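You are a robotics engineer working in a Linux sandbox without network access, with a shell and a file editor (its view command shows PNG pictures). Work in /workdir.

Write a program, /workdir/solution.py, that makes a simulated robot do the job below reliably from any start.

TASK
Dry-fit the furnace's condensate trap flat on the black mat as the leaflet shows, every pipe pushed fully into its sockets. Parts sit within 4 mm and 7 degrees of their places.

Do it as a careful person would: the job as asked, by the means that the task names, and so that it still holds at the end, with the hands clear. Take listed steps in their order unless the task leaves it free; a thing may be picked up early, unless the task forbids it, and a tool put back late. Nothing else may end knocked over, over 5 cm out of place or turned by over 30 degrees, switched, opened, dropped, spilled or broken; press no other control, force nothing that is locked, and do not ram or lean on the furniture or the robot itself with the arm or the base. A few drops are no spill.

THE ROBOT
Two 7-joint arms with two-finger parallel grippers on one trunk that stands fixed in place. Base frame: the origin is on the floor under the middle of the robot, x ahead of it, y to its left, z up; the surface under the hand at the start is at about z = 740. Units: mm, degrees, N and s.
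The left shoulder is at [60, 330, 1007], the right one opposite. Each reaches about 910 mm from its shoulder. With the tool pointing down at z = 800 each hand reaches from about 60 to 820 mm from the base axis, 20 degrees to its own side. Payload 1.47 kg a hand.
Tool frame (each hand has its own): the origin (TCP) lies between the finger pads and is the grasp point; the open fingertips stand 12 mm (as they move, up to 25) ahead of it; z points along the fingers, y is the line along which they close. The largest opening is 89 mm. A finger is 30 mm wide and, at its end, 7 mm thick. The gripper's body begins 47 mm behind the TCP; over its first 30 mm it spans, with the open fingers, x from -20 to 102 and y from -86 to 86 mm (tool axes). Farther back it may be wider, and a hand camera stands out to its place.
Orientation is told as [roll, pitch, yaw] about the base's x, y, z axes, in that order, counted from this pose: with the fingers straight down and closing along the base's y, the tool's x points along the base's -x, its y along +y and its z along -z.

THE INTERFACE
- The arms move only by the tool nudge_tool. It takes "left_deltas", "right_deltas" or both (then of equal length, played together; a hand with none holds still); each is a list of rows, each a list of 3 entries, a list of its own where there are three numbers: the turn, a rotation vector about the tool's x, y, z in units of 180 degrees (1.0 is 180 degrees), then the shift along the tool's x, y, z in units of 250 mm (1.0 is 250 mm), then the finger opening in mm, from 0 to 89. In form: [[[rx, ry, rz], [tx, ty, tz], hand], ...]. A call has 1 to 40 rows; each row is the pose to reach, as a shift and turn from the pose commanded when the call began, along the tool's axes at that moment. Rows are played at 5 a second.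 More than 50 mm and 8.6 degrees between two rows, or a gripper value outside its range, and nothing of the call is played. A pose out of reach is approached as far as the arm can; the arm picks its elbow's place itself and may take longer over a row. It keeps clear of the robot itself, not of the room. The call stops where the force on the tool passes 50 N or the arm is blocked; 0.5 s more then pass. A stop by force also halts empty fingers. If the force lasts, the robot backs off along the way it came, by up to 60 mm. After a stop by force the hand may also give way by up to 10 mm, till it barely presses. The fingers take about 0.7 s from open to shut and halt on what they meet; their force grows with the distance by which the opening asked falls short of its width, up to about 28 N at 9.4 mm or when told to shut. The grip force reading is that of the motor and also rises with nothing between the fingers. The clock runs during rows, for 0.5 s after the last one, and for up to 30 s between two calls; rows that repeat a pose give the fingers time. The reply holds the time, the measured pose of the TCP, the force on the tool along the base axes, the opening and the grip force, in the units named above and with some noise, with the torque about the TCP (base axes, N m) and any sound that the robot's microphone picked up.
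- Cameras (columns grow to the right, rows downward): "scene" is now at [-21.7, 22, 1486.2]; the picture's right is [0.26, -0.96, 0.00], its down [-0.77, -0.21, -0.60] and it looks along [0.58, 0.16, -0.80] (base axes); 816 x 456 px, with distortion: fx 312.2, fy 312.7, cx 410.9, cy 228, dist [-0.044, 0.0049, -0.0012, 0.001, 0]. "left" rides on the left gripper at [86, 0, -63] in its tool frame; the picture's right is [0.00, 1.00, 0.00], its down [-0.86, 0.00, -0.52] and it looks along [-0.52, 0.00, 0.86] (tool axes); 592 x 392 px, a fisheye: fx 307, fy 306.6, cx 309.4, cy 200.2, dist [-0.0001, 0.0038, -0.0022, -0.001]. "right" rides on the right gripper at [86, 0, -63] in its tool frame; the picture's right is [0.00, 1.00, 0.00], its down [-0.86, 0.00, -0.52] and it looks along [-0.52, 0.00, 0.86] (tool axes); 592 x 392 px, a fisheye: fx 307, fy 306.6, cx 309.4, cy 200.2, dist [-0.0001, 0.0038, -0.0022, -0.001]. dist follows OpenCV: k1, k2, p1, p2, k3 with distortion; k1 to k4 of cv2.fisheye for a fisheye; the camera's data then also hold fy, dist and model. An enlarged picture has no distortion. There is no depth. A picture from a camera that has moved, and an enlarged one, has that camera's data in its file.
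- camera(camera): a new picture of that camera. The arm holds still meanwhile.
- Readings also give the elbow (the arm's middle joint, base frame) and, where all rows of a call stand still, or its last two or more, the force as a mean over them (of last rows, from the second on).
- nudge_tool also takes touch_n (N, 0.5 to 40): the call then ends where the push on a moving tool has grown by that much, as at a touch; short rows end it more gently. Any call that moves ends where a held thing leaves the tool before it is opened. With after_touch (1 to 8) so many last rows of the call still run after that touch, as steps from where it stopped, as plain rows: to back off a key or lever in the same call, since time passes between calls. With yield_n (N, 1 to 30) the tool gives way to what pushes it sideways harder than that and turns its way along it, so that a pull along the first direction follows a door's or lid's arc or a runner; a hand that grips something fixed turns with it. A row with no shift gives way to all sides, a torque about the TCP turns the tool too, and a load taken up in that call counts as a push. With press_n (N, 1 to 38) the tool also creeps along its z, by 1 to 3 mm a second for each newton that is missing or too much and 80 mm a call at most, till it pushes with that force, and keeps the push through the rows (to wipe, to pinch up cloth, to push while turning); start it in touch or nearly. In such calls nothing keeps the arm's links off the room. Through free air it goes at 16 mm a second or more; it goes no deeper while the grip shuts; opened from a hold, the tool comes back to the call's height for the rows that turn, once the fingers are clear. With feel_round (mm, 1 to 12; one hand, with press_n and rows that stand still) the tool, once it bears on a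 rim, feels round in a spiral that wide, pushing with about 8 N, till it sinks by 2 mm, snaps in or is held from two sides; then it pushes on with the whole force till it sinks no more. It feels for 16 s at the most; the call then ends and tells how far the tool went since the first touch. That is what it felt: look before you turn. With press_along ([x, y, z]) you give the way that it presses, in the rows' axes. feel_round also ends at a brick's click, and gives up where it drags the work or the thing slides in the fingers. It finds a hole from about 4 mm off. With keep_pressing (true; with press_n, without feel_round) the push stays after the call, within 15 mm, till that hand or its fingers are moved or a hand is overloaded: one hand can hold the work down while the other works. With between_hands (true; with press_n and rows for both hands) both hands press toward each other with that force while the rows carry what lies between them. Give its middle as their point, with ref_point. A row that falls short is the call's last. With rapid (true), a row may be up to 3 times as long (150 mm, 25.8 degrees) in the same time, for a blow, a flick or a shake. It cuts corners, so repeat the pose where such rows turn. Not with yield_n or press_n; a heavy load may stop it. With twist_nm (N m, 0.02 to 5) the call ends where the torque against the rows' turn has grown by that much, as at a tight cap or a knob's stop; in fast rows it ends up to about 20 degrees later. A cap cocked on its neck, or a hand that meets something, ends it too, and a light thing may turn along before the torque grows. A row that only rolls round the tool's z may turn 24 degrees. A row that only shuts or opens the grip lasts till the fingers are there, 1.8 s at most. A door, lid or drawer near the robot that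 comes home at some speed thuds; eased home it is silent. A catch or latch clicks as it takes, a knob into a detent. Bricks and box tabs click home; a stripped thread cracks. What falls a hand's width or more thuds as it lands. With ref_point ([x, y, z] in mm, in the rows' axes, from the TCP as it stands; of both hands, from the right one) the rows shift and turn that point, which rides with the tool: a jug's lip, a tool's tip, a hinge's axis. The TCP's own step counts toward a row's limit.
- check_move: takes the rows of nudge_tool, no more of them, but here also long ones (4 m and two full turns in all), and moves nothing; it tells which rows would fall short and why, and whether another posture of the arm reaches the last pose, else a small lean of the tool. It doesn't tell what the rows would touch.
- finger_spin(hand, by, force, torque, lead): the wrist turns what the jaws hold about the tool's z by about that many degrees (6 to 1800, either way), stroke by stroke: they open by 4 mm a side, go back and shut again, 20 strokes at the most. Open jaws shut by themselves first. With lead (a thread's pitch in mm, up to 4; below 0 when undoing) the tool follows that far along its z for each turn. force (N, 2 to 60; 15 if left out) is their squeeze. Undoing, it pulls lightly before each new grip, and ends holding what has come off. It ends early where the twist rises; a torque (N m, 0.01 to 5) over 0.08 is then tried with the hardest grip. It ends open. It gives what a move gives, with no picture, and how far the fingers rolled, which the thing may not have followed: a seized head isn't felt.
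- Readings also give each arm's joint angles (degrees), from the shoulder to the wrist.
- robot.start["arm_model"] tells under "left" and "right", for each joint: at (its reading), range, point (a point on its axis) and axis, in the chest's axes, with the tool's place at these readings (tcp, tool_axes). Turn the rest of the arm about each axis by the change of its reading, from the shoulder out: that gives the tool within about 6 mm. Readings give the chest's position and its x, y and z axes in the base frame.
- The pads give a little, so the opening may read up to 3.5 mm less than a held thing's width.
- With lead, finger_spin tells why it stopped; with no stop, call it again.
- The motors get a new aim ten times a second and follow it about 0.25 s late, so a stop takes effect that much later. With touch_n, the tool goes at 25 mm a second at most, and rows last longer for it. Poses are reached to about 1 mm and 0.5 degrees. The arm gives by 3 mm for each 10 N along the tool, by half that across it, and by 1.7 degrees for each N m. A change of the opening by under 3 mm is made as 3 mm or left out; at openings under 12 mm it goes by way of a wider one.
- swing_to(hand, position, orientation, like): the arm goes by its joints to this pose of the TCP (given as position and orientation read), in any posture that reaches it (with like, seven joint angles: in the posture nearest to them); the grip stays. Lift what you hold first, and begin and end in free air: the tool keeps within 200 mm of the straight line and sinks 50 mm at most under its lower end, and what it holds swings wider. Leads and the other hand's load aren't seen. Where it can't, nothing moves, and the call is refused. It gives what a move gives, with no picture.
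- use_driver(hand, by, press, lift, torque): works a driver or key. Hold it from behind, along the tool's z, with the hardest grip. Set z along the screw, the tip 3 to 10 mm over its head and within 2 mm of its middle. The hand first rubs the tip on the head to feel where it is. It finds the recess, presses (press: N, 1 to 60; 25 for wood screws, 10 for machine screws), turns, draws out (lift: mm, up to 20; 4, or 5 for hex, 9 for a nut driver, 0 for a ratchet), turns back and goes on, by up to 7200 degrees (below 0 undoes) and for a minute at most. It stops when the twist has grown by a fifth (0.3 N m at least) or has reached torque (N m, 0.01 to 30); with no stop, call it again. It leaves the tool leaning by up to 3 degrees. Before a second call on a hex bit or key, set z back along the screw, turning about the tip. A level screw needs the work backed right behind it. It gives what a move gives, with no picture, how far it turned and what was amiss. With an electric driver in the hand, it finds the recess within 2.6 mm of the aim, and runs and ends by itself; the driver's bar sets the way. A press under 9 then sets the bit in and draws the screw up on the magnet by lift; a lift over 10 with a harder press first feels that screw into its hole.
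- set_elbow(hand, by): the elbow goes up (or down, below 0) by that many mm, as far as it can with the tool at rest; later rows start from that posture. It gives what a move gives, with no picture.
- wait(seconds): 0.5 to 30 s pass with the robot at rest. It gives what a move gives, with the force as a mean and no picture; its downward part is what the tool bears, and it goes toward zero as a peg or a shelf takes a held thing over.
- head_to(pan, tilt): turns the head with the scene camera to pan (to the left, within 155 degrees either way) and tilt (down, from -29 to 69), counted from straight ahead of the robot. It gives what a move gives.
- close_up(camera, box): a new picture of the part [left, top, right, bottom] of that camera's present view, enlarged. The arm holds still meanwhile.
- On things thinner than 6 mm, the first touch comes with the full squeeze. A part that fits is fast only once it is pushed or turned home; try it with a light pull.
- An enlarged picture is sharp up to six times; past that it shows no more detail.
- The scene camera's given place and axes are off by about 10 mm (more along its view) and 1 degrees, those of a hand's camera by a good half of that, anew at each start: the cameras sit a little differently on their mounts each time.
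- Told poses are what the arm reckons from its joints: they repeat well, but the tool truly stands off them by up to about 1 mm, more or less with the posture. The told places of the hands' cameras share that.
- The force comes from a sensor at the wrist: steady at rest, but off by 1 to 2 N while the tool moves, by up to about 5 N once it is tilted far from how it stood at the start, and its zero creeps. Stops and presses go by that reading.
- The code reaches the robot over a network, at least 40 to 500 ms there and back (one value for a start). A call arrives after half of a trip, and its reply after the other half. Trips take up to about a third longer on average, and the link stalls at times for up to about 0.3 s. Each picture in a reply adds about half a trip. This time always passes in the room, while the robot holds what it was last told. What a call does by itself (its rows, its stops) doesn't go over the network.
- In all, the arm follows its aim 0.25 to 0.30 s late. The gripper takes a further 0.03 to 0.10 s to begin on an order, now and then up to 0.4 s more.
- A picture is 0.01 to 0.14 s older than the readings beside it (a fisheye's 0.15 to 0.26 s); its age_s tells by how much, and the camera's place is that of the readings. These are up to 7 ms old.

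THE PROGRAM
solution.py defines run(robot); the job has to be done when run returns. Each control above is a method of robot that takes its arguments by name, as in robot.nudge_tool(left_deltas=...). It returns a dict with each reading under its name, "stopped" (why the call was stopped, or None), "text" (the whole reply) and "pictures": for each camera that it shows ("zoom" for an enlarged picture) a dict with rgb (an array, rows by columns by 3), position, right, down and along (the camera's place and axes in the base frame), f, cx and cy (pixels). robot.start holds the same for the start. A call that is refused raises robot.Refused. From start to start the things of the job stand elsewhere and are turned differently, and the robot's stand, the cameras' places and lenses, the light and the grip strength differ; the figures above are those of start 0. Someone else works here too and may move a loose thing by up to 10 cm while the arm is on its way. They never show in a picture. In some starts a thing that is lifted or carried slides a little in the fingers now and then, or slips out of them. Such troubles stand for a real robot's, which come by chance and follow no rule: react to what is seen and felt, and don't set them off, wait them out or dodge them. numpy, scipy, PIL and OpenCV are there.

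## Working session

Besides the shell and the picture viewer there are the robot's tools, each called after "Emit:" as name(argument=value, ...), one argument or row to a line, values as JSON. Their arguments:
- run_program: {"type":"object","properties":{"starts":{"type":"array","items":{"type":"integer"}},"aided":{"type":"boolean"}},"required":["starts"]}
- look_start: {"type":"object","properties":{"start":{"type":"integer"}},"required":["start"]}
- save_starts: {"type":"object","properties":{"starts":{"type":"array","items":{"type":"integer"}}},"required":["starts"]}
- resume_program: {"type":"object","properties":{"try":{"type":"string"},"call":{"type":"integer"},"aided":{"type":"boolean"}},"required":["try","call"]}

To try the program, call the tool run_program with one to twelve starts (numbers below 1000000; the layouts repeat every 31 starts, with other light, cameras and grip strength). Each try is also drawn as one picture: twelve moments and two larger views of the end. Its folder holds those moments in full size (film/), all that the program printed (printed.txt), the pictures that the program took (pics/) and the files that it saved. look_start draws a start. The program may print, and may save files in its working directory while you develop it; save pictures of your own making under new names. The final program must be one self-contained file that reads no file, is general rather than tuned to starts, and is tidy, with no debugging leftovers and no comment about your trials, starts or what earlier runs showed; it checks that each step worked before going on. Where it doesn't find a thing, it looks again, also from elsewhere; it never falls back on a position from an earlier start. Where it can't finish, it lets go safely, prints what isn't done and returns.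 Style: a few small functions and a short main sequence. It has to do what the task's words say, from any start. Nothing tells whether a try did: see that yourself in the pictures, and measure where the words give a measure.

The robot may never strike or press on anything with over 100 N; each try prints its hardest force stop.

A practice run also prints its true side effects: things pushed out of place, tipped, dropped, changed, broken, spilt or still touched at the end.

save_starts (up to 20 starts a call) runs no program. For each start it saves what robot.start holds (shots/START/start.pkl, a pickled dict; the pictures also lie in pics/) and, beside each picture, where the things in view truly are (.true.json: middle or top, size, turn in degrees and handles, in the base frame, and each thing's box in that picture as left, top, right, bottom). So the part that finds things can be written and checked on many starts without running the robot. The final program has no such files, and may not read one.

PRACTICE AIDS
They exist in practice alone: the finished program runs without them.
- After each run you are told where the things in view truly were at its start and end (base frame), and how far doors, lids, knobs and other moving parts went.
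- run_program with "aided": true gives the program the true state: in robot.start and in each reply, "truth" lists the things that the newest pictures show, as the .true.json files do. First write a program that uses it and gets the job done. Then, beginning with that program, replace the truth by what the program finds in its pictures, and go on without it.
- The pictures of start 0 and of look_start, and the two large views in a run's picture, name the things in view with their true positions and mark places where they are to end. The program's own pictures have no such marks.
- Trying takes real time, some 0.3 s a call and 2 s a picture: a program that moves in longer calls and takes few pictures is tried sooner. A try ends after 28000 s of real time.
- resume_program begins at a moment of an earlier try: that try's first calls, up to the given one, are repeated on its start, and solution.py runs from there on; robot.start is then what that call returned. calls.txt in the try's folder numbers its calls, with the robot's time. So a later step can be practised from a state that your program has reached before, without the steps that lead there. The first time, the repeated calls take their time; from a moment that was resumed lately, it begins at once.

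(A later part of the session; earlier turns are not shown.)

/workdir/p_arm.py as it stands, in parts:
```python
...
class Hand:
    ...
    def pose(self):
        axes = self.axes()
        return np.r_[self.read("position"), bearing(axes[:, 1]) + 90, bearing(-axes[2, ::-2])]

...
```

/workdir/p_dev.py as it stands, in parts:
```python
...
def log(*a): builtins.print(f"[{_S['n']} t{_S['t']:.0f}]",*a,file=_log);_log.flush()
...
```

Emit:
run_program(
  starts=[2,4,7,1,0,5],
  aided=true,
)

```text
start 2: the program ran to its end; ended at 3043 s after 1495 calls; force stops 0; side effects: none; picture: runs/021_start2/film.png
truly, at the start (base frame, mm): grey trap tee middle [514.0, -33.0, 757.0], turned -14.0 degrees; long drain pipe middle [459.0, 397.0, 753.0], turned -84.0 degrees; trap elbow middle [474.0, -154.0, 757.0], turned -118.0 degrees; short drain pipe middle [608.0, 244.0, 753.0], turned -105.0 degrees; trap elbow middle [606.0, -473.0, 757.0], turned 42.0 degrees; medium drain pipe middle [442.0, 347.0, 753.0], turned -87.0 degrees; white trap tee middle [606.0, -161.0, 757.0], turned -180.0 degrees; medium drain pipe middle [510.0, 154.0, 753.0], turned -104.0 degrees; short drain pipe middle [503.0, 238.0, 753.0], turned -99.0 degrees; hose barb middle [583.0, -387.0, 757.0], turned -56.0 degrees; short drain pipe middle [670.0, 354.0, 753.0], turned -98.0 degrees; cleanout cap middle [589.0, -308.0, 757.0], turned -104.0 degrees; short drain pipe middle [749.0, 222.0, 753.0], turned 7.0 degrees; threaded adapter middle [516.0, -255.0, 757.0], turned -94.0 degrees
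truly, at the end (base frame, mm): grey trap tee middle [553.0, 60.0, 757.0], turned 90.0 degrees; long drain pipe middle [471.0, 50.0, 756.0], turned -90.0 degrees; trap elbow middle [399.0, 40.0, 757.0], turned -90.0 degrees; short drain pipe middle [527.0, -108.0, 755.0], turned 179.0 degrees; trap elbow middle [398.0, -35.0, 757.0], turned -1.0 degrees; medium drain pipe middle [592.0, -49.0, 755.0], turned -89.0 degrees; white trap tee middle [527.0, -59.0, 757.0], turned -90.0 degrees; medium drain pipe middle [454.0, -47.0, 756.0], turned -93.0 degrees; short drain pipe middle [389.0, 2.0, 756.0], turned 179.0 degrees; hose barb middle [527.0, -166.0, 756.0], turned -90.0 degrees; short drain pipe middle [600.0, 50.0, 756.0], turned -90.0 degrees; cleanout cap middle [623.0, 50.0, 757.0], turned -90.0 degrees; short drain pipe middle [553.0, 97.0, 756.0], turned -179.0 degrees; threaded adapter middle [553.0, 131.0, 757.0], turned 96.0 degrees
Not done: the barb was not where it had been. Parts that are not fitted: 1.

start 4: the program ran to its end; ended at 1010 s after 429 calls; force stops 0; side effects: none; picture: runs/021_start4/film.png
truly, at the start (base frame, mm): grey trap tee middle [737.0, -203.0, 757.0], turned 149.0 degrees; long drain pipe middle [412.0, 459.0, 753.0], turned -93.0 degrees; trap elbow middle [694.0, -33.0, 757.0], turned -100.0 degrees; short drain pipe middle [574.0, 338.0, 753.0], turned -97.0 degrees; trap elbow middle [525.0, -138.0, 757.0], turned 97.0 degrees; medium drain pipe middle [492.0, 402.0, 753.0], turned -103.0 degrees; white trap tee middle [593.0, 101.0, 757.0], turned 74.0 degrees; medium drain pipe middle [571.0, 263.0, 753.0], turned -63.0 degrees; short drain pipe middle [610.0, 394.0, 753.0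], turned -108.0 degrees; hose barb middle [442.0, -297.0, 757.0], turned -108.0 degrees; short drain pipe middle [708.0, 481.0, 753.0], turned -108.0 degrees; cleanout cap middle [612.0, -159.0, 757.0], turned -89.0 degrees; short drain pipe middle [662.0, 311.0, 753.0], turned 12.0 degrees; threaded adapter middle [522.0, -209.0, 757.0], turned -118.0 degrees
truly, at the end (base frame, mm): grey trap tee middle [541.0, 56.0, 757.0], turned 88.0 degrees; long drain pipe middle [459.0, 50.0, 756.0], turned -92.0 degrees; trap elbow middle [385.0, 43.0, 757.0], turned -93.0 degrees; short drain pipe middle [374.0, 6.0, 756.0], turned 178.0 degrees; trap elbow middle [521.0, -150.0, 761.0], turned 59.0 degrees; medium drain pipe middle [492.0, 402.0, 753.0], turned -103.0 degrees; white trap tee middle [690.0, 210.0, 757.0], turned 74.0 degrees; medium drain pipe middle [571.0, 263.0, 753.0], turned -63.0 degrees; short drain pipe middle [610.0, 394.0, 753.0], turned -108.0 degrees; hose barb middle [442.0, -297.0, 757.0], turned -108.0 degrees; short drain pipe middle [708.0, 481.0, 753.0], turned -108.0 degrees; cleanout cap middle [612.0, -159.0, 757.0], turned -89.0 degrees; short drain pipe middle [662.0, 311.0, 753.0], turned 12.0 degrees; threaded adapter middle [522.0, -209.0, 757.0], turned -118.0 degrees
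Not done: the elbow is not where it was. Parts that are not fitted: 10.

start 7: the program ran to its end; ended at 1532 s after 690 calls; force stops 0; side effects: none; picture: runs/021_start7/film.png
truly, at the start (base frame, mm): grey trap tee middle [636.0, 218.0, 757.0], turned -120.0 degrees; long drain pipe middle [597.0, 553.0, 753.0], turned -100.0 degrees; trap elbow middle [645.0, 108.0, 757.0], turned -24.0 degrees; short drain pipe middle [729.0, 277.0, 753.0], turned -86.0 degrees; trap elbow middle [560.0, -313.0, 757.0], turned 170.0 degrees; medium drain pipe middle [554.0, 466.0, 753.0], turned -107.0 degrees; white trap tee middle [636.0, -10.0, 757.0], turned 31.0 degrees; medium drain pipe middle [526.0, 333.0, 753.0], turned -112.0 degrees; short drain pipe middle [670.0, 402.0, 753.0], turned -125.0 degrees; hose barb middle [663.0, -226.0, 757.0], turned -87.0 degrees; short drain pipe middle [833.0, 529.0, 753.0], turned -76.0 degrees; cleanout cap middle [768.0, -6.0, 757.0], turned -106.0 degrees; short drain pipe middle [794.0, 370.0, 753.0], turned -20.0 degrees; threaded adapter middle [653.0, -111.0, 757.0], turned -63.0 degrees
truly, at the end (base frame, mm): grey trap tee middle [643.0, 56.0, 757.0], turned 92.0 degrees; long drain pipe middle [559.0, 43.0, 756.0], turned -88.0 degrees; trap elbow middle [486.0, 30.0, 757.0], turned -86.0 degrees; short drain pipe middle [479.0, -8.0, 756.0], turned -178.0 degrees; trap elbow middle [490.0, -46.0, 757.0], turned 2.0 degrees; medium drain pipe middle [554.0, 466.0, 753.0], turned -107.0 degrees; white trap tee middle [605.0, -60.0, 757.0], turned -87.0 degrees; medium drain pipe middle [543.0, -53.0, 756.0], turned -87.0 degrees; short drain pipe middle [670.0, 402.0,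 753.0], turned -125.0 degrees; hose barb middle [663.0, -226.0, 757.0], turned -87.0 degrees; short drain pipe middle [833.0, 529.0, 753.0], turned -76.0 degrees; cleanout cap middle [768.0, -6.0, 757.0], turned -106.0 degrees; short drain pipe middle [607.0, -99.0, 756.0], turned 60.0 degrees; threaded adapter middle [722.0, -271.0, 757.0], turned 27.0 degrees
Not done: the right hand cannot get a view. Parts that are not fitted: 6.

start 1: the program ran to its end; ended at 1016 s after 421 calls; force stops 0; side effects: none; picture: runs/021_start1/film.png
truly, at the start (base frame, mm): grey trap tee middle [493.0, -104.0, 757.0], turned 136.0 degrees; long drain pipe middle [452.0, 472.0, 753.0], turned -73.0 degrees; trap elbow middle [455.0, 15.0, 757.0], turned 121.0 degrees; short drain pipe middle [524.0, 268.0, 753.0], turned -96.0 degrees; trap elbow middle [398.0, -343.0, 757.0], turned -157.0 degrees; medium drain pipe middle [480.0, 398.0, 753.0], turned -75.0 degrees; white trap tee middle [577.0, -451.0, 757.0], turned -130.0 degrees; medium drain pipe middle [430.0, 273.0, 753.0], turned -95.0 degrees; short drain pipe middle [619.0, 355.0, 753.0], turned -101.0 degrees; hose barb middle [518.0, -301.0, 757.0], turned -85.0 degrees; short drain pipe middle [714.0, 435.0, 753.0], turned -56.0 degrees; cleanout cap middle [588.0, -232.0, 757.0], turned -70.0 degrees; short drain pipe middle [704.0, 235.0, 753.0], turned 12.0 degrees; threaded adapter middle [590.0, -321.0, 757.0], turned -60.0 degrees; leaflet middle [773.0, -31.0, 873.0], turned -89.0 degrees
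truly, at the end (base frame, mm): grey trap tee middle [547.0, 56.0, 757.0], turned 88.0 degrees; long drain pipe middle [465.0, 48.0, 756.0], turned -91.0 degrees; trap elbow middle [392.0, 40.0, 757.0], turned -92.0 degrees; short drain pipe middle [381.0, 2.0, 756.0], turned 178.0 degrees; trap elbow middle [427.0, -452.0, 762.0], turned 114.0 degrees; medium drain pipe middle [480.0, 398.0, 753.0], turned -75.0 degrees; white trap tee middle [577.0, -451.0, 757.0], turned -130.0 degrees; medium drain pipe middle [430.0, 273.0, 753.0], turned -95.0 degrees; short drain pipe middle [619.0, 355.0, 753.0], turned -101.0 degrees; hose barb middle [518.0, -301.0, 757.0], turned -85.0 degrees; short drain pipe middle [714.0, 435.0, 753.0], turned -56.0 degrees; cleanout cap middle [588.0, -232.0, 757.0], turned -70.0 degrees; short drain pipe middle [704.0, 235.0, 753.0], turned 12.0 degrees; threaded adapter middle [590.0, -321.0, 757.0], turned -60.0 degrees
Not done: the elbow is not to be seen. Parts that are not fitted: 10.

start 0: the program ran to its end; ended at 1968 s after 929 calls; force stops 0; side effects: none; picture: runs/021_start0/film.png
truly, at the start (base frame, mm): grey trap tee middle [636.0, 286.0, 757.0], turned 149.0 degrees; long drain pipe middle [488.0, 540.0, 753.0], turned -74.0 degrees; trap elbow middle [432.0, -38.0, 757.0], turned -34.0 degrees; short drain pipe middle [546.0, 312.0, 753.0], turned -110.0 degrees; trap elbow middle [721.0, -213.0, 757.0], turned 0.0 degrees; medium drain pipe middle [445.0, 324.0, 753.0], turned -71.0 degrees; white trap tee middle [507.0, 176.0, 757.0], turned 109.0 degrees; medium drain pipe middle [408.0, 413.0, 753.0], turned -96.0 degrees; short drain pipe middle [590.0, 421.0, 753.0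], turned -113.0 degrees; hose barb middle [406.0, -135.0, 757.0], turned -69.0 degrees; short drain pipe middle [620.0, 515.0, 753.0], turned -74.0 degrees; cleanout cap middle [753.0, -73.0, 757.0], turned -111.0 degrees; short drain pipe middle [717.0, 351.0, 753.0], turned -16.0 degrees; threaded adapter middle [546.0, -125.0, 757.0], turned -66.0 degrees
truly, at the end (base frame, mm): grey trap tee middle [546.0, 60.0, 757.0], turned 90.0 degrees; long drain pipe middle [464.0, 50.0, 756.0], turned -90.0 degrees; trap elbow middle [392.0, 40.0, 757.0], turned -89.0 degrees; short drain pipe middle [383.0, 2.0, 756.0], turned -179.0 degrees; trap elbow middle [393.0, -36.0, 757.0], turned 1.0 degrees; medium drain pipe middle [446.0, -44.0, 756.0], turned -89.0 degrees; white trap tee middle [508.0, -53.0, 757.0], turned -89.0 degrees; medium drain pipe middle [571.0, -42.0, 755.0], turned -89.0 degrees; short drain pipe middle [546.0, 98.0, 756.0], turned 180.0 degrees; hose barb middle [510.0, -125.0, 757.0], turned 98.0 degrees; short drain pipe middle [593.0, 51.0, 756.0], turned -89.0 degrees; cleanout cap middle [616.0, 51.0, 757.0], turned -89.0 degrees; short drain pipe middle [509.0, -90.0, 756.0], turned -180.0 degrees; threaded adapter middle [546.0, 131.0, 757.0], turned 91.0 degrees

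start 5: the program ran to its end; ended at 1786 s after 880 calls; force stops 0; side effects: none; picture: runs/021_start5/film.png
truly, at the start (base frame, mm): grey trap tee middle [662.0, 73.0, 757.0], turned -61.0 degrees; long drain pipe middle [377.0, 459.0, 753.0], turned -76.0 degrees; trap elbow middle [388.0, -36.0, 757.0], turned 102.0 degrees; short drain pipe middle [489.0, 176.0, 753.0], turned -68.0 degrees; trap elbow middle [405.0, -402.0, 757.0], turned -175.0 degrees; medium drain pipe middle [448.0, 360.0, 753.0], turned -98.0 degrees; white trap tee middle [522.0, 56.0, 757.0], turned 134.0 degrees; medium drain pipe middle [426.0, 281.0, 753.0], turned -108.0 degrees; short drain pipe middle [547.0, 258.0, 753.0], turned -74.0 degrees; hose barb middle [431.0, -202.0, 757.0], turned -76.0 degrees; short drain pipe middle [637.0, 423.0, 753.0], turned -111.0 degrees; cleanout cap middle [613.0, -175.0, 757.0], turned -55.0 degrees; short drain pipe middle [548.0, 349.0, 753.0], turned -26.0 degrees; threaded adapter middle [603.0, -327.0, 757.0], turned -94.0 degrees
truly, at the end (base frame, mm): grey trap tee middle [519.0, 56.0, 757.0], turned 92.0 degrees; long drain pipe middle [438.0, 43.0, 756.0], turned -88.0 degrees; trap elbow middle [366.0, 31.0, 757.0], turned -88.0 degrees; short drain pipe middle [358.0, -7.0, 756.0], turned 4.0 degrees; trap elbow middle [369.0, -44.0, 757.0], turned 2.0 degrees; medium drain pipe middle [548.0, -47.0, 755.0], turned -88.0 degrees; white trap tee middle [484.0, -59.0, 757.0], turned -88.0 degrees; medium drain pipe middle [422.0, -52.0, 756.0], turned -88.0 degrees; short drain pipe middle [486.0, -97.0, 756.0], turned -178.0 degrees; hose barb middle [487.0, -132.0, 757.0], turned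 102.0 degrees; short drain pipe middle [567.0, 48.0, 756.0], turned -88.0 degrees; cleanout cap middle [590.0, 48.0, 757.0], turned -88.0 degrees; short drain pipe middle [518.0, 93.0, 756.0], turned 179.0 degrees; threaded adapter middle [517.0, 129.0, 757.0], turned 88.0 degrees
```

```bash
cd /workdir && cat > tmp/brief.sh <<'EOF'
#!/bin/sh
# brief log of a run
grep -v "examine\|carry\|joint \|push_home ok" $1/log.txt | sed 's/: the force on the tool changed.*//; s/reply: stopped in //; s/; the commanded pose.*//' | awk '/TRUE/{ if (prev ~ /squeezed|thread|INSP/) print substr($0,1,'${2:-60}'); prev=""; next } /measure/{ if (prev ~ /squeezed|thread/) print; next } /STEP/{printf "%s", $0; next} {print; prev=$0}' | cut -c1-200
EOF
tmp/brief.sh runs/021_start0 250
```

```text
[40 t137] survey edge 327.5 14 parts [array([ 6.9, -2.5,  5.1, -0. , -0.3,  0.1]), array([ 3.3,  1.4,  3.4, -0.2, -0.2,  0.1])]
[40 t137] STEP 0[57 t181] STEP 1 long pipe[106 t286]   squeezed: pusher 4.5 holder 5.7 N, holder at -0.8
[114 t300]   measure r trap [549.8  44.8  -0.6] | 0:-0.0,-0.0,0.0 1:0.5,-0.8,0.6
[114 t300]      TRUE worst 0.1 G-frame 1.7 frame err [ 0.9 -0.4 -0.8] | 0:0.1,0.1,-1 1:-0.1,-0.1,-0z755
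[114 t300] STEP 2 elbow[150 t381]   thread ok
[153 t385]   measure r trap [549.6  45.1  -0.2] | 0:-0.0,-0.0,0.0 1:0.0,-0.5,0.1 2:23.4,-0.3,-0.1
[153 t385]      TRUE worst 5.0 G-frame 10.0 frame err [ 5.6 -0.2 -0.3] | 0:-5.0,0.0,-0 1:5.0,-0.0,-0z756 2:17.5,1.1,-1
[173 t425]   squeezed: pusher 9.7 holder 11.8 N, holder at -1.8
[181 t439]   measure r trap [549.5  44.5  -0.9] | 0:-0.0,-0.0,0.0 1:-0.0,-0.5,0.2 2:1.1,-1.0,0.7
[181 t439]      TRUE worst 0.4 G-frame 0.7 frame err [0.5 0.4 0.1] | 0:0.3,0.2,-0 1:0.1,-0.4,-0z756 2:-0.4,0.2,-0
[181 t439] STEP 3 short pipe[218 t520]   squeezed: pusher 3.9 holder 5.1 N, holder at -1.5
[226 t534]   measure r trap [550.   45.4  -0.6] | 1:-0.5,-0.1,-0.1 2:0.5,0.0,0.5 3:1.2,0.2,0.0
[226 t534]      TRUE worst 0.9 G-frame 1.6 frame err [0.1 1.  0.2] | 0:-0.9,-0.1,-0 1:-0.0,0.5,-0z756 2:0.5,0.2,-0 3:0.6,0.4,-0z756
[226 t534] STEP 4 elbow[277 t640]   thread ok
[280 t644]   measure r trap [551.   45.5  -0.4] | 1:-0.5,-0.3,0.0 2:0.5,-0.0,-0.2 3:0.0,0.4,0.5 4:24.1,-0.0,0.5
[280 t644]      TRUE worst 6.5 G-frame 12.2 frame err [ 0.4 -0.1 -1.6] | 0:-1.3,-0.3,-2 1:-0.5,2.0,-1z756 2:0.0,4.6,-2 3:6.3,1.7,-1z756 4:18.8,3.7,-2
[299 t682]   squeezed: pusher 4.6 holder 5.4 N, holder at -1.2
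[307 t696]   measure r trap [551.9  46.4  -0.9] | 1:-0.6,-0.8,-0.7 2:0.6,0.0,0.1 3:-0.0,-0.1,1.4 4:1.6,-0.9,0.9
[307 t696]      TRUE worst 1.0 G-frame 1.4 frame err [ 0.2  0.6 -0.1] | 0:-0.2,-0.5,-0 1:0.7,0.1,-0z756 2:0.2,0.9,-0 3:-0.1,0.1,1z756 4:0.6,-0.8,1
[307 t696] STEP 5 medium pipe[354 t793]   squeezed: pusher 2.4 holder 2.3 N, holder at -1.6
[362 t810]   measure l trap [552.   45.9  -1.4] | 1:-0.6,-0.0,-0.5 4:0.7,-0.0,0.3 5:0.7,0.2,0.3
[362 t810]      TRUE worst 0.9 G-frame 3.1 frame err [ 0.1 -0.1 -0.3] | 0:0.2,-0.7,-1 1:-0.1,0.5,-1z756 2:0.6,0.7,1 3:0.0,0.0,0z756 4:0.6,0.0,0 5:0.8,-0.1,0z755
[362 t810] STEP 6 white tee[394 t874]   thread ok
[397 t878]   measure l trap [551.   45.4  -1.6] | 1:-0.7,-0.1,-0.1 4:0.7,0.1,0.4 5:-0.1,-0.1,0.6 6:24.5,-0.9,0.5
[397 t878]      TRUE worst 7.7 G-frame 10.6 frame err [-1.6 -1.3 -0.8] | 0:0.9,-1.4,-1 1:0.6,-0.9,-1z756 2:1.0,1.0,-1 3:-0.9,2.0,-1z756 4:-0.4,3.2,-0 5:7.7,0.0,-0z756 6:21.9,0.3,-0
[411 t911]   squeezed: pusher 3.8 holder 4.5 N, holder at -1.4
[419 t929]   measure l trap [550.4  45.4  -1.6] | 1:-0.7,0.2,-0.1 4:0.6,0.3,0.1 5:-0.3,0.4,-0.5 6:-0.1,0.2,0.9
[419 t929]      TRUE worst 1.0 G-frame 2.0 frame err [-0.8  0.8  0.2] | 0:-0.4,0.7,-0 1:-0.7,0.8,-0z756 2:-0.3,0.1,-0 3:-0.0,0.8,-0z756 4:0.4,0.3,-0 5:-0.2,1.0,-0z756 6:-0.0,0.3,1
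[419 t929] STEP 7 short pipe[453 t1003]   squeezed: pusher 2.6 holder 3.8 N, holder at -1.6
[461 t1018]   measure r trap [550.1  45.7  -1.2] | 5:-0.3,0.3,-0.0 6:0.2,0.4,0.1 7:1.4,-0.4,0.4
[461 t1018]      TRUE worst 1.4 G-frame 1.8 frame err [-0.8  0.4  0.2] | 0:-0.8,-0.0,-1 1:-1.1,0.6,-1z756 2:-0.7,0.6,-1 3:-0.5,0.8,-1z756 4:-0.2,0.6,-1 5:-0.6,-0.1,0z756 6:-0.3,0.7,0 7:1.4,0.3,83z756
[461 t1018] STEP 8 medium pipe[500 t1094]   squeezed: pusher 3.8 holder 4.4 N, holder at -1.7
[508 t1111]   measure l trap [550.5  45.5  -1.8] | 6:0.2,-0.2,0.2 8:0.0,-0.2,-0.4
[508 t1111]      TRUE worst 1.8 G-frame 2.9 frame err [-0.7  1.4  0.4] | 0:-0.4,1.2,0 1:-0.7,0.8,0z756 2:-0.3,-0.4,0 3:0.5,0.5,-1z756 4:0.9,0.7,0 5:-0.7,0.1,1z756 6:-0.3,-1.0,0 7:1.8,-0.3,-35z755 8:0.
[508 t1111] STEP 9 short pipe[551 t1198]   squeezed: pusher 4.2 holder 4.8 N, holder at -0.0
[559 t1212]   measure l trap [549.7  44.7  -1.7] | 0:0.3,-0.1,-0.6 1:0.3,0.7,-0.3 9:0.4,0.2,-0.3
[559 t1212]      TRUE worst 1.9 G-frame 2.2 frame err [-0.4  0.3  0.2] | 0:0.5,-0.1,-0 1:0.2,-0.1,-0z756 2:0.6,0.2,-0 3:-0.1,0.7,1z756 4:0.4,-0.0,1 5:-0.1,-0.2,1z756 6:0.2,-0.9,-0 7:1.8,-0.5,-35z755 8
[559 t1212] STEP 10 short pipe[596 t1285]   squeezed: pusher 3.7 holder 4.2 N, holder at -1.8
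[604 t1301]   measure l trap [550.8  47.1  -1.1] | 0:-0.1,-1.3,-0.5 9:5.5,0.9,-0.7 10:0.5,2.0,-1.0
[604 t1301]      TRUE worst 8.0 G-frame 8.7 frame err [0.3 1.  0.1] | 0:-0.3,-0.7,-1 1:-0.6,0.1,-1z756 2:-0.2,0.3,-1 3:0.7,0.4,-1z756 4:0.9,0.5,-2 5:-0.3,1.3,0z756 6:-0.2,0.3,0 7:3.0,0.2,-36z755 8:-0.
[604 t1301] STEP 11 adapter[643 t1384]   thread ok
[646 t1387]   measure l trap [550.1  51.1   0.2] | 0:0.5,0.5,-1.5 1:0.5,0.4,0.7 9:0.5,0.7,-1.8 11:19.5,2.0,-1.6
[646 t1387]      TRUE worst 10.6 G-frame 8.7 frame err [1.2 2.5 0.5] | 0:-1.0,1.8,-1 1:0.9,1.0,1z756 2:2.6,-0.8,0 3:0.5,1.6,2z756 4:1.2,1.0,0 5:-0.3,1.1,-1z756 6:-0.2,2.1,-1 7:4.8,1.0,-37z755 8:-0.3,3
[661 t1419]   squeezed: pusher 5.7 holder 6.2 N, holder at -1.6
[669 t1435]   measure l trap [547.9  50.6   0.2] | 0:0.2,0.3,-0.4 1:0.2,0.4,0.4 9:0.3,0.6,-1.8(s0.00) 11:0.2,0.8,-0.4
[669 t1435]      TRUE worst 5.8 G-frame 6.4 frame err [-0.6  3.   0.6] | 0:0.6,2.7,0 1:1.6,1.7,1z756 2:2.2,-0.2,0 3:-0.1,1.2,1z756 4:0.6,0.5,0 5:0.2,0.4,-1z756 6:0.4,1.2,-1 7:3.9,0.4,-37z755 8:0.2,2.4
[669 t1435] STEP 12 cap[715 t1519]   thread ok
[718 t1523]   measure l trap [548.2  51.2   0.2] | 0:-0.6,0.3,-0.4 10:0.6,0.4,-0.5 12:22.0,1.0,-1.6
[718 t1523]      TRUE worst 10.4 G-frame 10.0 frame err [-0.6  2.9  0.6] | 0:-0.2,2.0,0 1:2.8,2.2,0z756 2:2.8,0.0,2 3:0.3,1.5,1z756 4:1.0,0.9,0 5:-0.2,0.9,-1z756 6:-0.0,1.9,-1 7:4.6,0.9,-37z755 8:-0.2
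[732 t1555]   squeezed: pusher 3.9 holder 6.0 N, holder at -2.4
[740 t1572]   measure l trap [547.3  51.    0.8] | 0:-0.4,0.2,-0.2 10:0.4,0.4,-0.5(s0.00) 12:0.3,-0.1,-0.2
[740 t1572]      TRUE worst 4.7 G-frame 6.7 frame err [-0.4  2.3  0.6] | 0:-0.5,1.6,1 1:-0.4,0.6,1z756 2:-0.5,0.4,1 3:0.1,-0.2,-0z756 4:-0.4,0.8,-1 5:0.0,1.3,-1z756 6:0.2,1.8,-1 7:4.5,1.2,-37z755 8:0.
[740 t1572] STEP 13 barb[773 t1637]   thread ok
[776 t1641]   measure r trap [550.1  44.3  -1.3] | 6:0.6,0.1,0.6 7:0.1,-0.7,-0.5 13:23.8,-0.4,-0.5
[776 t1641]      TRUE worst 13.6 G-frame 16.0 frame err [ 2.2 -3.3 -1.6] | 0:-0.3,2.7,1 1:-0.1,1.7,1z756 2:-0.3,1.6,1 3:-1.1,0.1,-0z756 4:-1.6,1.1,-1 5:-0.3,0.2,-2z756 6:-0.1,2.8,-1 7:13.5,1.5,-2z756 
[791 t1672]   squeezed: pusher 6.0 holder 6.9 N, holder at -1.5
[799 t1686]   measure r trap [547.9  47.   -0.6] | 6:0.7,-0.3,-0.2 7:-0.3,-0.5,-0.6 13:0.6,-0.5,0.1
[799 t1686]      TRUE worst 3.9 G-frame 4.7 frame err [ 0.3 -2.2 -1. ] | 0:-0.6,1.0,1 1:-0.4,0.2,1z756 2:-0.6,0.2,1 3:0.4,-0.2,-1z756 4:-0.1,1.0,-1 5:-1.1,0.7,-0z756 6:-0.9,1.4,-1 7:2.1,1.4,-1z756 8:1
[803 t1696] INSPECT crooked True
[803 t1696] STEP 4 elbow[806 t1706]      TRUE worst 3.9 G-frame 4.7 frame err [0.  0.7 0.1] | 0:-0.6,1.0,1 1:-0.4,0.2,1z756 2:-0.6,0.2,1 3:0.4,-0.2,-1z756 4:-0.1,1.0,-1 5:-1.1,0.7,-0z756 6:-0.9,1.4,-1
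[817 t1729]   squeezed: pusher 3.8 holder 6.4 N, holder at -1.1
[825 t1745]   measure r trap [548.2  50.    0.3] | 1:-0.2,0.3,-0.1 2:0.4,0.9,-0.1 3:-0.9,0.3,-0.0 4:0.3,0.3,-0.4 5:-0.3,1.3,-1.6 6:0.9,2.8,-0.7
[825 t1745]      TRUE worst 3.9 G-frame 5.5 frame err [0.4 0.9 0.2] | 0:-0.4,1.1,1 1:-0.2,1.0,-0z756 2:0.5,0.8,-0 3:-0.1,-0.2,1z756 4:-0.4,-0.4,-0 5:0.1,1.0,-1z756 6:0.2,2.4,-1 7:2.1,1.0,-4z756 8:2.1,
[825 t1745] STEP 8 medium pipe[841 t1783]   squeezed: pusher 4.0 holder 3.5 N, holder at -2.0
[849 t1799]   measure l trap [547.3  51.7   0.4] | 6:0.1,0.5,0.3 8:0.2,0.0,0.6 10:0.6,1.0,8.2(s0.66) 12:0.7,0.0,0.8
[849 t1799]      TRUE worst 2.2 G-frame 3.1 frame err [-0.3  0.9  0. ] | 0:-0.5,-0.5,1 1:-0.4,-0.3,-0z756 2:0.3,-0.1,-0 3:-0.2,-0.1,-1z756 4:0.5,0.9,-0 5:-0.2,0.2,1z756 6:-0.4,-0.1,1 7:0.6,0.5,-2z756 
[849 t1799] STEP 11 adapter[868 t1837]   squeezed: pusher 7.3 holder 9.6 N, holder at -2.3
[876 t1852]   measure l trap [545.8  50.9   0.3] | 0:-0.2,-0.1,-0.0 1:-0.2,0.7,-0.9 9:-0.1,-0.0,0.4 11:-0.4,-0.2,-0.3
[876 t1852]      TRUE worst 1.4 G-frame 3.1 frame err [-1.2  0.3 -0.1] | 0:0.9,-0.3,-0 1:0.9,0.0,-0z756 2:0.8,0.2,1 3:-0.6,0.3,1z756 4:0.1,0.4,-0 5:0.3,-0.1,1z756 6:0.2,-0.4,1 7:0.3,0.0,-3z756 8:1.3,-
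[876 t1852] STEP 12 cap[892 t1887]   squeezed: pusher 4.4 holder 5.8 N, holder at -1.5
[900 t1904]   measure l trap [546.2  51.    0.7] | 0:0.2,0.4,-0.3 10:-0.2,-0.2,8.4(s0.67) 12:-0.2,-0.1,0.2
[900 t1904]      TRUE worst 1.5 G-frame 3.1 frame err [-0.2  0.3  0. ] | 0:0.4,-0.4,-1 1:0.4,0.2,-1z756 2:0.3,0.7,0 3:-0.1,-0.0,1z756 4:0.6,0.2,-1 5:0.5,-0.4,0z756 6:0.3,-0.4,0 7:0.3,0.1,-5z756 8:1.5,
[900 t1904] STEP 13 barb[917 t1941]   squeezed: pusher 4.4 holder 5.3 N, holder at -1.2
[925 t1955]   measure r trap [546.5  51.    1. ] | 6:0.1,-0.6,-0.0 7:-0.6,-0.1,0.8 13:0.2,-0.2,0.1
[925 t1955]      TRUE worst 1.5 G-frame 3.4 frame err [0.  0.  0.3] | 0:0.5,-0.7,-1 1:0.5,0.1,-1z756 2:0.3,0.7,0 3:-0.2,0.1,0z756 4:0.7,0.3,0 5:0.3,-0.4,0z756 6:0.1,-0.2,0 7:-0.5,-0.7,-1z756 8:1.3,-0.
[928 t1964] INSPECT crooked False
[929 t1968] END
```

```bash
cd /workdir && for s in 4 1; do echo == $s; tmp/brief.sh runs/021_start$s 50 | sed -n '/STEP 4/,$p' | head -24 | cut -c1-150; grep -A8 "STEP 4" runs/021_start$s/log.txt | head -9 | cut -c1-200; done; echo == 7;  sed -n '/STEP 7/,$p' runs/021_start7/log.txt | head -30 | cut -c1-170
```

```text
== 4
[263 t555] STEP 4 elbow[263 t555] TROUBLE in join the elbow is not to be seen
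[264 t560] SEARCH ()
[286 t605]  found 10 loose 4 laid
[286 t605] STEP 4 elbow[286 t605] TROUBLE in join the elbow is not to be seen
[286 t605] SEARCH ()
[308 t664]  found 10 loose 4 laid
[308 t664] STEP 4 elbow[308 t664] TROUBLE in join the elbow is not to be seen
[308 t664] SEARCH ()
[330 t726]  found 10 loose 4 laid
[330 t726] STEP 4 elbow[330 t726] TROUBLE in join the elbow is not to be seen
[330 t726] SEARCH ()
[352 t787]  found 10 loose 4 laid
[352 t787] STEP 4 elbow[357 t816] SEARCH ()
[379 t860]  found 10 loose 4 laid
[379 t860] STEP 4 elbow[379 t860] TROUBLE in join the elbow is not to be seen
[379 t860] SEARCH ()
[401 t921]  found 10 loose 4 laid
[401 t921] STEP 4 elbow[401 t921] TROUBLE in join the elbow is not to be seen
[401 t921] SEARCH ()
[424 t982]  found 10 loose 4 laid
[424 t982] STEP 4 elbow[428 t1005] PRINT Not done: the elbow is not where it was. Parts that are not fitted: 10.
[429 t1010] END
[263 t555] STEP 4 elbow
[263 t555]  joint r (180, 16, 0, 9)
[263 t555] TROUBLE in join the elbow is not to be seen
[264 t560] SEARCH ()
[286 t605]  found 10 loose 4 laid
[286 t605] STEP 4 elbow
[286 t605]  joint r (180, 16, 0, 9)
[286 t605] TROUBLE in join the elbow is not to be seen
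[286 t605] SEARCH ()
== 1
[234 t513] STEP 4 elbow[244 t531] SEARCH ()
[266 t577]  found 9 loose 4 laid
[266 t577] STEP 4 elbow[266 t577] TROUBLE in join the elbow is not to be seen
[266 t577] SEARCH ()
[288 t639]  found 9 loose 4 laid
[288 t639] STEP 4 elbow[288 t639] TROUBLE in join the elbow is not to be seen
[288 t639] SEARCH ()
[310 t702]  found 9 loose 4 laid
[310 t702] STEP 4 elbow[310 t702] TROUBLE in join the elbow is not to be seen
[310 t702] SEARCH ()
[332 t764]  found 9 loose 4 laid
[332 t764] STEP 4 elbow[332 t764] TROUBLE in join the elbow is not to be seen
[332 t764] SEARCH ()
[354 t827]  found 9 loose 4 laid
[354 t827] STEP 4 elbow[354 t827] TROUBLE in join the elbow is not to be seen
[354 t827] SEARCH ()
[376 t890]  found 9 loose 4 laid
[376 t890] STEP 4 elbow[376 t890] TROUBLE in join the elbow is not to be seen
[376 t890] SEARCH ()
[398 t953]  found 9 loose 4 laid
[398 t953] STEP 4 elbow[398 t953] TROUBLE in join the elbow is not to be seen
[398 t953] SEARCH ()
[421 t1016]  found 9 loose 4 laid
[421 t1016] STEP 4 elbow[421 t1016] TROUBLE in join the elbow is not to be seen
[234 t513] STEP 4 elbow
[234 t513]  joint r (180, 16, 0, 9)
[236 t517]  examine r elbow [ 403.1 -330.8  202.5] s1.00 err[-0.  -0.5 -0.5] z757.0 tilt0
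[236 t517]  carry r elbow w 52 [ 395.4 -338.3  764.8  292.5    0. ] -> [389.1 -70.5 764.8  88.5   0. ]
[242 t527] TROUBLE in carry the right hand did not get a grip
[244 t531] SEARCH ()
[266 t577]  found 9 loose 4 laid
[266 t577] STEP 4 elbow
[266 t577]  joint r (180, 16, 0, 9)
== 7
[463 t949] STEP 7 short pipe
[463 t949]  joint r (180, 16, 0, 9)
[466 t956]  examine l short pipe [794.6 369.3  70.4] s1.00 err[ 0.6 -0.7  0.4] z753.0 tilt90
[466 t956]  carry l short pipe w 26 [791.3 360.  771.6  70.4 -28. ] -> [ 608.1 -117.8  771.6  -87.6  -28. ]
[482 t988]   measure r trap [640.8  44.8   2.6] | 5:0.3,0.2,0.1 6:-0.2,0.2,0.2 7:28.9,0.8,-0.3
[482 t988]      TRUE worst 2.1 G-frame 4.1 frame err [-0.4 -1.2 -0. ] | 0:-2.1,0.2,-1 1:0.3,0.7,-1z756 2:1.7,0.6,1 3:-0.5,0.5,1z756 4:0.8,-0.1,0 5:0.3,0.5,0z756 6:-0.1,0.
[502 t1023]   squeezed: pusher 2.1 holder 2.8 N, holder at -1.5
[507 t1034]   push_home ok
[510 t1038]   measure r trap [639.7  44.6   2.6] | 5:0.2,0.2,0.1 6:-0.1,0.2,0.2 7:1.3,0.0,-0.4
[510 t1038]      TRUE worst 2.6 G-frame 4.1 frame err [-1.1 -1.1 -0. ] | 0:-2.6,0.5,-1 1:-0.2,1.0,-1z756 2:1.3,0.8,1 3:-0.7,0.0,-1z756 4:0.4,0.6,-1 5:-0.1,0.2,0z756 6:-0.
[510 t1038] STEP 8 medium pipe
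[510 t1038]  joint r (180, -8, 0, 0)
[512 t1043] TROUBLE in look the right hand cannot get a view
[514 t1048] SEARCH ()
[536 t1096]  found 6 loose 8 laid
[536 t1096] STEP 8 medium pipe
[536 t1096]  joint r (180, -8, 0, 0)
[538 t1114] TROUBLE in look the right hand cannot get a view
[539 t1119] SEARCH ()
[561 t1166]  found 6 loose 8 laid
[561 t1166] STEP 8 medium pipe
[561 t1166]  joint r (180, -8, 0, 0)
[563 t1184] TROUBLE in look the right hand cannot get a view
[564 t1188] SEARCH ()
[586 t1234]  found 6 loose 8 laid
[586 t1234] STEP 8 medium pipe
[586 t1234]  joint r (180, -8, 0, 0)
[588 t1252] TROUBLE in look the right hand cannot get a view
[589 t1256] SEARCH ()
[611 t1302]  found 6 loose 8 laid
```

```bash
cd /workdir && awk '$1>=574 && $1<=604' runs/021_start0/trace.txt | sed 's/ q .*//; s/M \[[^]]*\]//' | cut -c1-190; grep -A3 "STEP 10" runs/021_start0/log.txt | head -2; sed -n '/STEP 10/,/squeezed/p' runs/021_start0/log.txt | grep "measure\|TRUE" | cut -c1-300
```

```text
574 1241.2 l 2 [627.0, 42.4, 767.9] [-0.2, -0.2, 178.4] F [0.5, 0.6, -0.5]  o 38.7 0.1 | [382.0, -420.0, 1000.1] [0.0, 0.1, -179.9] [-0.5, 0.0, 0.9]
575 1242.5 l 2 [626.1, 42.4, 812.3] [-0.3, -0.2, 178.3] F [0.3, 0.6, -0.8]  o 38.7 0.0 | [382.1, -420.0, 1000.0] [0.0, 0.1, -179.9] [-0.3, -0.1, 1.0]
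576 1244.9 l 8 [549.1, 45.0, 853.6] [0.3, 15.2, 178.4] F [0.9, 0.8, -1.0]  o 88.8 0.1 | [381.9, -419.9, 1000.1] [0.0, 0.1, -179.8] [-0.3, -0.2, 0.9]
577 camera
578 1247.3 l 3 [638.8, 42.0, 811.5] [0.0, 0.0, 178.2] F [0.6, 0.8, -0.9]  o 37.5 0.0 | [382.1, -420.1, 1000.0] [0.0, 0.1, -179.9] [-0.3, -0.3, 1.1]
579 1249.9 l 1 [639.0, 41.8, 768.5] [0.0, 0.0, 178.3] F [0.7, 0.8, -0.4]  o 37.5 0.0 | [382.0, -420.1, 1000.1] [0.0, 0.1, -179.9] [-0.3, -0.5, 1.0]
580 1251.3 l 3 [639.0, 41.9, 767.7] [0.0, 0.0, 178.3] F [0.6, 0.8, -0.5]  o 37.5 0.0 | [382.0, -420.0, 1000.1] [0.0, 0.1, -179.9] [-0.3, -0.3, 1.0]
581 1252.8 l 2 [639.0, 41.9, 767.8] [0.0, 0.0, 178.3] F [0.6, 0.7, -0.3]  o 26.1 27.9 | [382.0, -420.0, 1000.1] [0.0, 0.1, -179.9] [-0.2, -0.3, 1.1]
582 1259.2 r 24 [348.3, -70.9, 842.4] [-0.2, 0.2, -1.6] F [-0.3, -0.3, 0.9]  o 0.0 22.8 | [638.9, 42.0, 767.8] [0.0, 0.0, 178.3] [0.1, 0.9, -0.2]
583 1261.1 r 5 [348.8, 50.5, 812.5] [0.0, -0.3, -1.1] F [-0.3, -0.3, 1.2]  o 0.0 22.3 | [639.0, 42.1, 767.8] [0.0, 0.1, 178.3] [0.5, 0.7, -0.4]
584 1263.7 r 2 [349.6, 50.8, 768.0] [-0.1, 0.2, -1.7] F [-0.4, -0.2, 0.7]  o 0.0 22.7 | [638.9, 42.0, 767.9] [0.0, 0.1, 178.3] [0.4, 0.7, -0.5]
585 1265.1 r 3 [349.3, 50.4, 767.9] [-0.1, 0.2, -1.7] F [-0.3, -0.3, 0.8]  o 0.0 22.3 | [639.0, 42.0, 767.8] [0.0, 0.1, 178.3] [0.5, 0.7, -0.4]
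586 1267.0 r 5 [357.4, 49.7, 766.5] [0.5, -0.1, -1.7] F [-0.4, -0.2, 1.0]  o 0.0 22.5 | [638.9, 41.9, 767.8] [0.0, 0.1, 178.3] [0.3, 0.7, -0.3]
587 1268.7 l 4 [636.6, 41.4, 770.7] [0.0, 0.0, 178.8] F [0.5, 0.6, -0.7]  o 26.1 27.4 | [357.3, 49.7, 766.5] [0.5, -0.1, -1.7] [-0.3, -0.2, 1.0]
588 1270.2 l 3 [636.4, 42.6, 771.5] [0.0, 0.0, 178.3] F [0.3, 0.7, -0.6]  o 26.1 28.0 | [357.3, 49.7, 766.6] [0.5, -0.1, -1.7] [-0.3, -0.2, 1.2]
589 1271.7 l 3 [635.4, 41.4, 770.4] [0.0, 0.0, 178.3] F [0.3, 0.8, -0.6]  o 26.1 28.4 | [357.3, 49.7, 766.6] [0.5, -0.1, -1.7] [-0.3, -0.2, 1.1]
590 1273.2 l 3 [636.7, 41.9, 771.7] [0.0, 0.0, 178.7] F [0.5, 0.6, -0.7]  o 26.1 28.5 | [357.3, 49.7, 766.6] [0.5, -0.1, -1.7] [-0.3, -0.2, 1.0]
591 1276.6 l 13 [618.9, 42.5, 770.8] [0.0, 0.0, 178.2] F [0.5, 0.9, -0.9]  o 26.1 28.1 | [357.3, 49.7, 766.6] [0.5, -0.1, -1.7] [-0.3, -0.2, 1.1]
592 1279.0 l 8 [608.9, 43.6, 771.6] [0.0, 0.0, 178.7] F [0.4, 0.6, -1.1]  o 26.1 28.0 | [357.3, 49.7, 766.6] [0.5, -0.1, -1.7] [-0.4, -0.1, 1.2]
593 1280.5 l 3 [609.0, 43.6, 771.6] [0.0, 0.0, 178.7] F [0.3, 0.7, -1.2]  o 26.1 28.2 | [357.3, 49.7, 766.6] [0.5, -0.1, -1.7] [-0.4, -0.1, 1.2]
594 1281.9 l 3 [609.7, 43.2, 771.2] [0.0, 0.0, 178.2] F [0.6, 0.8, -0.7]  o 26.1 28.1 | [357.3, 49.7, 766.5] [0.5, -0.1, -1.7] [-0.3, 0.0, 1.0]
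595 1283.4 r 3 [358.9, 49.7, 766.5] [0.5, -0.1, -1.7] F [-2.4, 0.3, 1.2]  o 0.0 22.9 | [610.0, 43.2, 771.2] [0.0, 0.0, 178.3] [1.4, 0.7, -0.8]
596 1284.8 r 3 [360.2, 49.5, 766.5] [0.5, 0.0, -1.7] F [-4.2, -0.2, 1.1]  o 0.0 23.1 | [611.0, 43.6, 771.6] [0.0, 0.2, 178.3] [3.7, 0.6, -1.3]
597 1287.2 r 8 [350.8, 50.3, 767.8] [0.0, -0.2, -1.3] F [-0.2, -0.4, 1.2]  o 0.0 22.4 | [609.6, 43.4, 771.3] [0.0, 0.0, 178.2] [0.7, 0.6, -0.8]
598 1288.7 l 2 [609.7, 43.4, 771.3] [0.0, 0.0, 178.2] F [0.6, 0.7, -0.6]  o 38.7 0.1 | [350.8, 50.3, 767.8] [0.0, -0.2, -1.3] [-0.3, -0.2, 1.2]
599 1290.1 r 2 [350.8, 50.2, 812.2] [0.0, -0.2, -1.3] F [-0.2, 0.0, 1.1]  o 0.0 22.5 | [609.6, 43.3, 771.3] [0.0, 0.0, 178.2] [0.6, 0.6, -0.6]
600 1291.7 r 3 [350.3, -69.2, 842.9] [0.1, -0.2, -1.3] F [-0.3, -0.3, 1.3]  o 0.0 22.9 | [609.7, 43.2, 771.3] [0.0, 0.0, 178.2] [0.3, 0.8, -0.8]
601 1297.3 r 24 [379.4, -419.5, 1001.3] [0.2, 0.1, 179.8] F [-0.4, -0.3, 1.4]  o 0.0 22.9 | [609.6, 43.4, 771.3] [0.0, 0.0, 178.3] [0.6, 0.5, -0.6]
602 1298.6 l 2 [609.3, 43.1, 811.0] [0.0, 0.0, 178.2] F [0.6, 0.7, -1.1]  o 38.7 0.0 | [379.5, -419.2, 1001.2] [0.3, 0.1, -180.0] [-0.2, -0.2, 1.1]
603 1301.0 l 8 [550.5, 44.9, 853.9] [-0.1, 14.7, 178.5] F [0.8, 0.8, -0.9]  o 88.5 0.0 | [379.5, -419.5, 1001.2] [0.3, 0.1, -180.0] [-0.2, -0.3, 1.1]
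604 camera
[559 t1212] STEP 10 short pipe
[559 t1212]  joint l (180, 0, 0, 0)
[577 t1245]   measure l trap [550.6  44.8  -1.5] | 0:0.4,-0.2,-0.4 9:-0.8,0.1,-0.9 10:29.5,0.6,-0.1
[577 t1245]      TRUE worst 1.9 G-frame 2.2 frame err [0.4 0.4 0.3] | 0:0.5,-0.1,-0 1:0.2,-0.1,-0z756 2:0.6,0.2,-0 3:-0.1,0.7,1z756 4:0.4,-0.0,1 5:-0.1,-0.2,1z756 6:0.2,-0.9,-0 7:1.8,-0.5,-35z755 8:1.0,-0.3,-0z755 9:0.6,0.3,-0z756 10:29.9,0.9,-0z753
```

```bash
cd /workdir && grep -v "TRUE\|measure\|joint \|squeezed\| ok" runs/021_start4/log.txt | sed -n 1,26p | cut -c1-200; awk '$1>=236 && $1<=244' runs/021_start1/trace.txt | sed 's/ | .*//' | cut -c1-190; ls runs/021_start1/pics | grep png | sed -n '/^23/p;/^25/p;/^26/p' | tr '\n' ' '; cat tmp/mont.py
```

```text
[40 t128] survey edge 327.5 14 parts [array([-5.8, -7.3, -2.9, -0.3, -0.1, -0.1]), array([-2.5,  4.1,  8. , -0.5, -0.3, -0.4])]
[40 t128] STEP 0
[43 t146]  examine l white tee [590.9  90.7  74.1] s1.00 err[ 0.6 -1.   0.1] z757.0 tilt0
[43 t146]  carry l white tee w 72 [590.9  90.7 760.5 254.1   0. ] -> [687.5 200.  760.5 254.1   0. ]
[64 t177]  examine r grey tee [ 745.6 -206.9  149. ] s1.00 err[0.3 1.1 0. ] z757.0 tilt0
[64 t177]  carry r grey tee w 52.6 [ 737.3 -201.9  764.7   59.     0. ] -> [547.5  54.7 764.7   0.    0. ]
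[83 t212]  examine l grey tee [547.5  44.3  89.7] s1.00 err[ 0.5 -1.  -0.3] z757.0 tilt0
[83 t212] STEP 1 long pipe
[85 t217]  examine l long pipe [412.5 458.8  -3. ] s1.00 err[ 0.5 -0.2  0. ] z753.0 tilt90
[85 t217]  carry l long pipe w 26 [412.5 458.8 767.5  -3.    0. ] -> [435.5  44.9 767.5  -0.3   0. ]
[127 t290] STEP 2 elbow
[129 t297]  examine r elbow [ 536.8 -145.4   96.9] s0.99 err[ 1.   1.1 -0.1] z757.0 tilt0
[129 t297]  carry r elbow w 52 [ 527.6 -136.4  768.4    6.9  -19. ] -> [ 361.3   40.3  768.4 -181.4  -19. ]
[135 t308] SEARCH ()
[157 t353]  found 12 loose 2 laid
[157 t353] STEP 2 elbow
[159 t373]  examine r elbow [686.5 -21.  259.6] s1.00 err[ 0.4  0.8 -0.4] z757.0 tilt0
[159 t373]  carry r elbow w 52 [686.9 -31.2 767.  349.6 -10. ] -> [355.4  40.4 767.   -1.4 -10. ]
[217 t469] STEP 3 short pipe
[221 t481]  examine l short pipe [574.4 337.3  -6.7] s1.00 err[ 0.4 -0.7  0.3] z753.0 tilt90
[221 t481]  carry l short pipe w 26 [574.4 337.3 767.5  -6.7   0. ] -> [373.5 -23.6 767.5 267.6   0. ]
[263 t555] STEP 4 elbow
[263 t555] TROUBLE in join the elbow is not to be seen
[264 t560] SEARCH ()
[286 t605]  found 10 loose 4 laid
[286 t605] STEP 4 elbow
236 camera
237 519.3 r 3 [395.4, -338.5, 810.0] [0.0, 0.0, 112.4] F [-0.2, 0.7, 0.5] M [-0.1, -0.02, 0.0] o 63.5 0.1
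238 521.8 r 2 [395.1, -337.9, 764.9] [0.1, -0.1, 112.4] F [-0.2, 0.2, 0.2] M [-0.04, -0.03, 0.01] o 63.5 0.1
239 523.1 r 3 [395.2, -337.7, 765.0] [0.0, -0.1, 112.4] F [-0.3, 0.4, 0.2] M [-0.06, -0.05, 0.01] o 63.5 0.1
240 524.4 r 3 [395.2, -337.7, 765.0] [0.0, -0.1, 112.4] F [-0.3, 0.2, 0.2] M [-0.04, -0.04, 0.01] o 63.5 0.1
241 525.7 r 3 [395.4, -338.9, 765.0] [0.0, -0.1, 112.4] F [-0.3, 0.3, 0.3] M [-0.04, -0.06, 0.02] o 63.5 0.0
242 527.0 r 2 [395.4, -338.9, 765.0] [0.0, -0.1, 112.4] F [-0.4, 0.2, 0.3] M [-0.03, -0.07, 0.02] o 39.5 0.1
243 528.3 r 2 [395.5, -338.7, 811.4] [0.0, -0.1, 112.4] F [-0.2, 0.7, 0.4] M [-0.11, -0.03, 0.01] o 39.5 0.1
244 531.0 r 10 [379.9, -419.8, 999.8] [-0.1, 0.3, -179.7] F [-0.2, 0.5, 0.0] M [-0.09, -0.01, 0.01] o 39.5 0.1
268_right.png import sys,cv2,numpy as np
def mont(files,out,cols=2,w=None):
    ims=[cv2.imread(f) if isinstance(f,str) else f for f in files]
    if w: ims=[cv2.resize(i,(w,int(i.shape[0]*w/i.shape[1])),interpolation=cv2.INTER_AREA) for i in ims]
    W=max(i.shape[1] for i in ims)
    rows=[]
    for k in range(0,len(ims),cols):
        r=ims[k:k+cols];H=max(i.shape[0] for i in r)
        R=np.zeros((H,W*cols,3),np.uint8)
        for j,i in enumerate(r): R[:i.shape[0],j*W:j*W+i.shape[1]]=i
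        rows.append(R)
    cv2.imwrite(out,np.vstack(rows))
if __name__=='__main__': mont(sys.argv[3:],'/workdir/tmp/m.png',int(sys.argv[1]),int(sys.argv[2]) or None)
```

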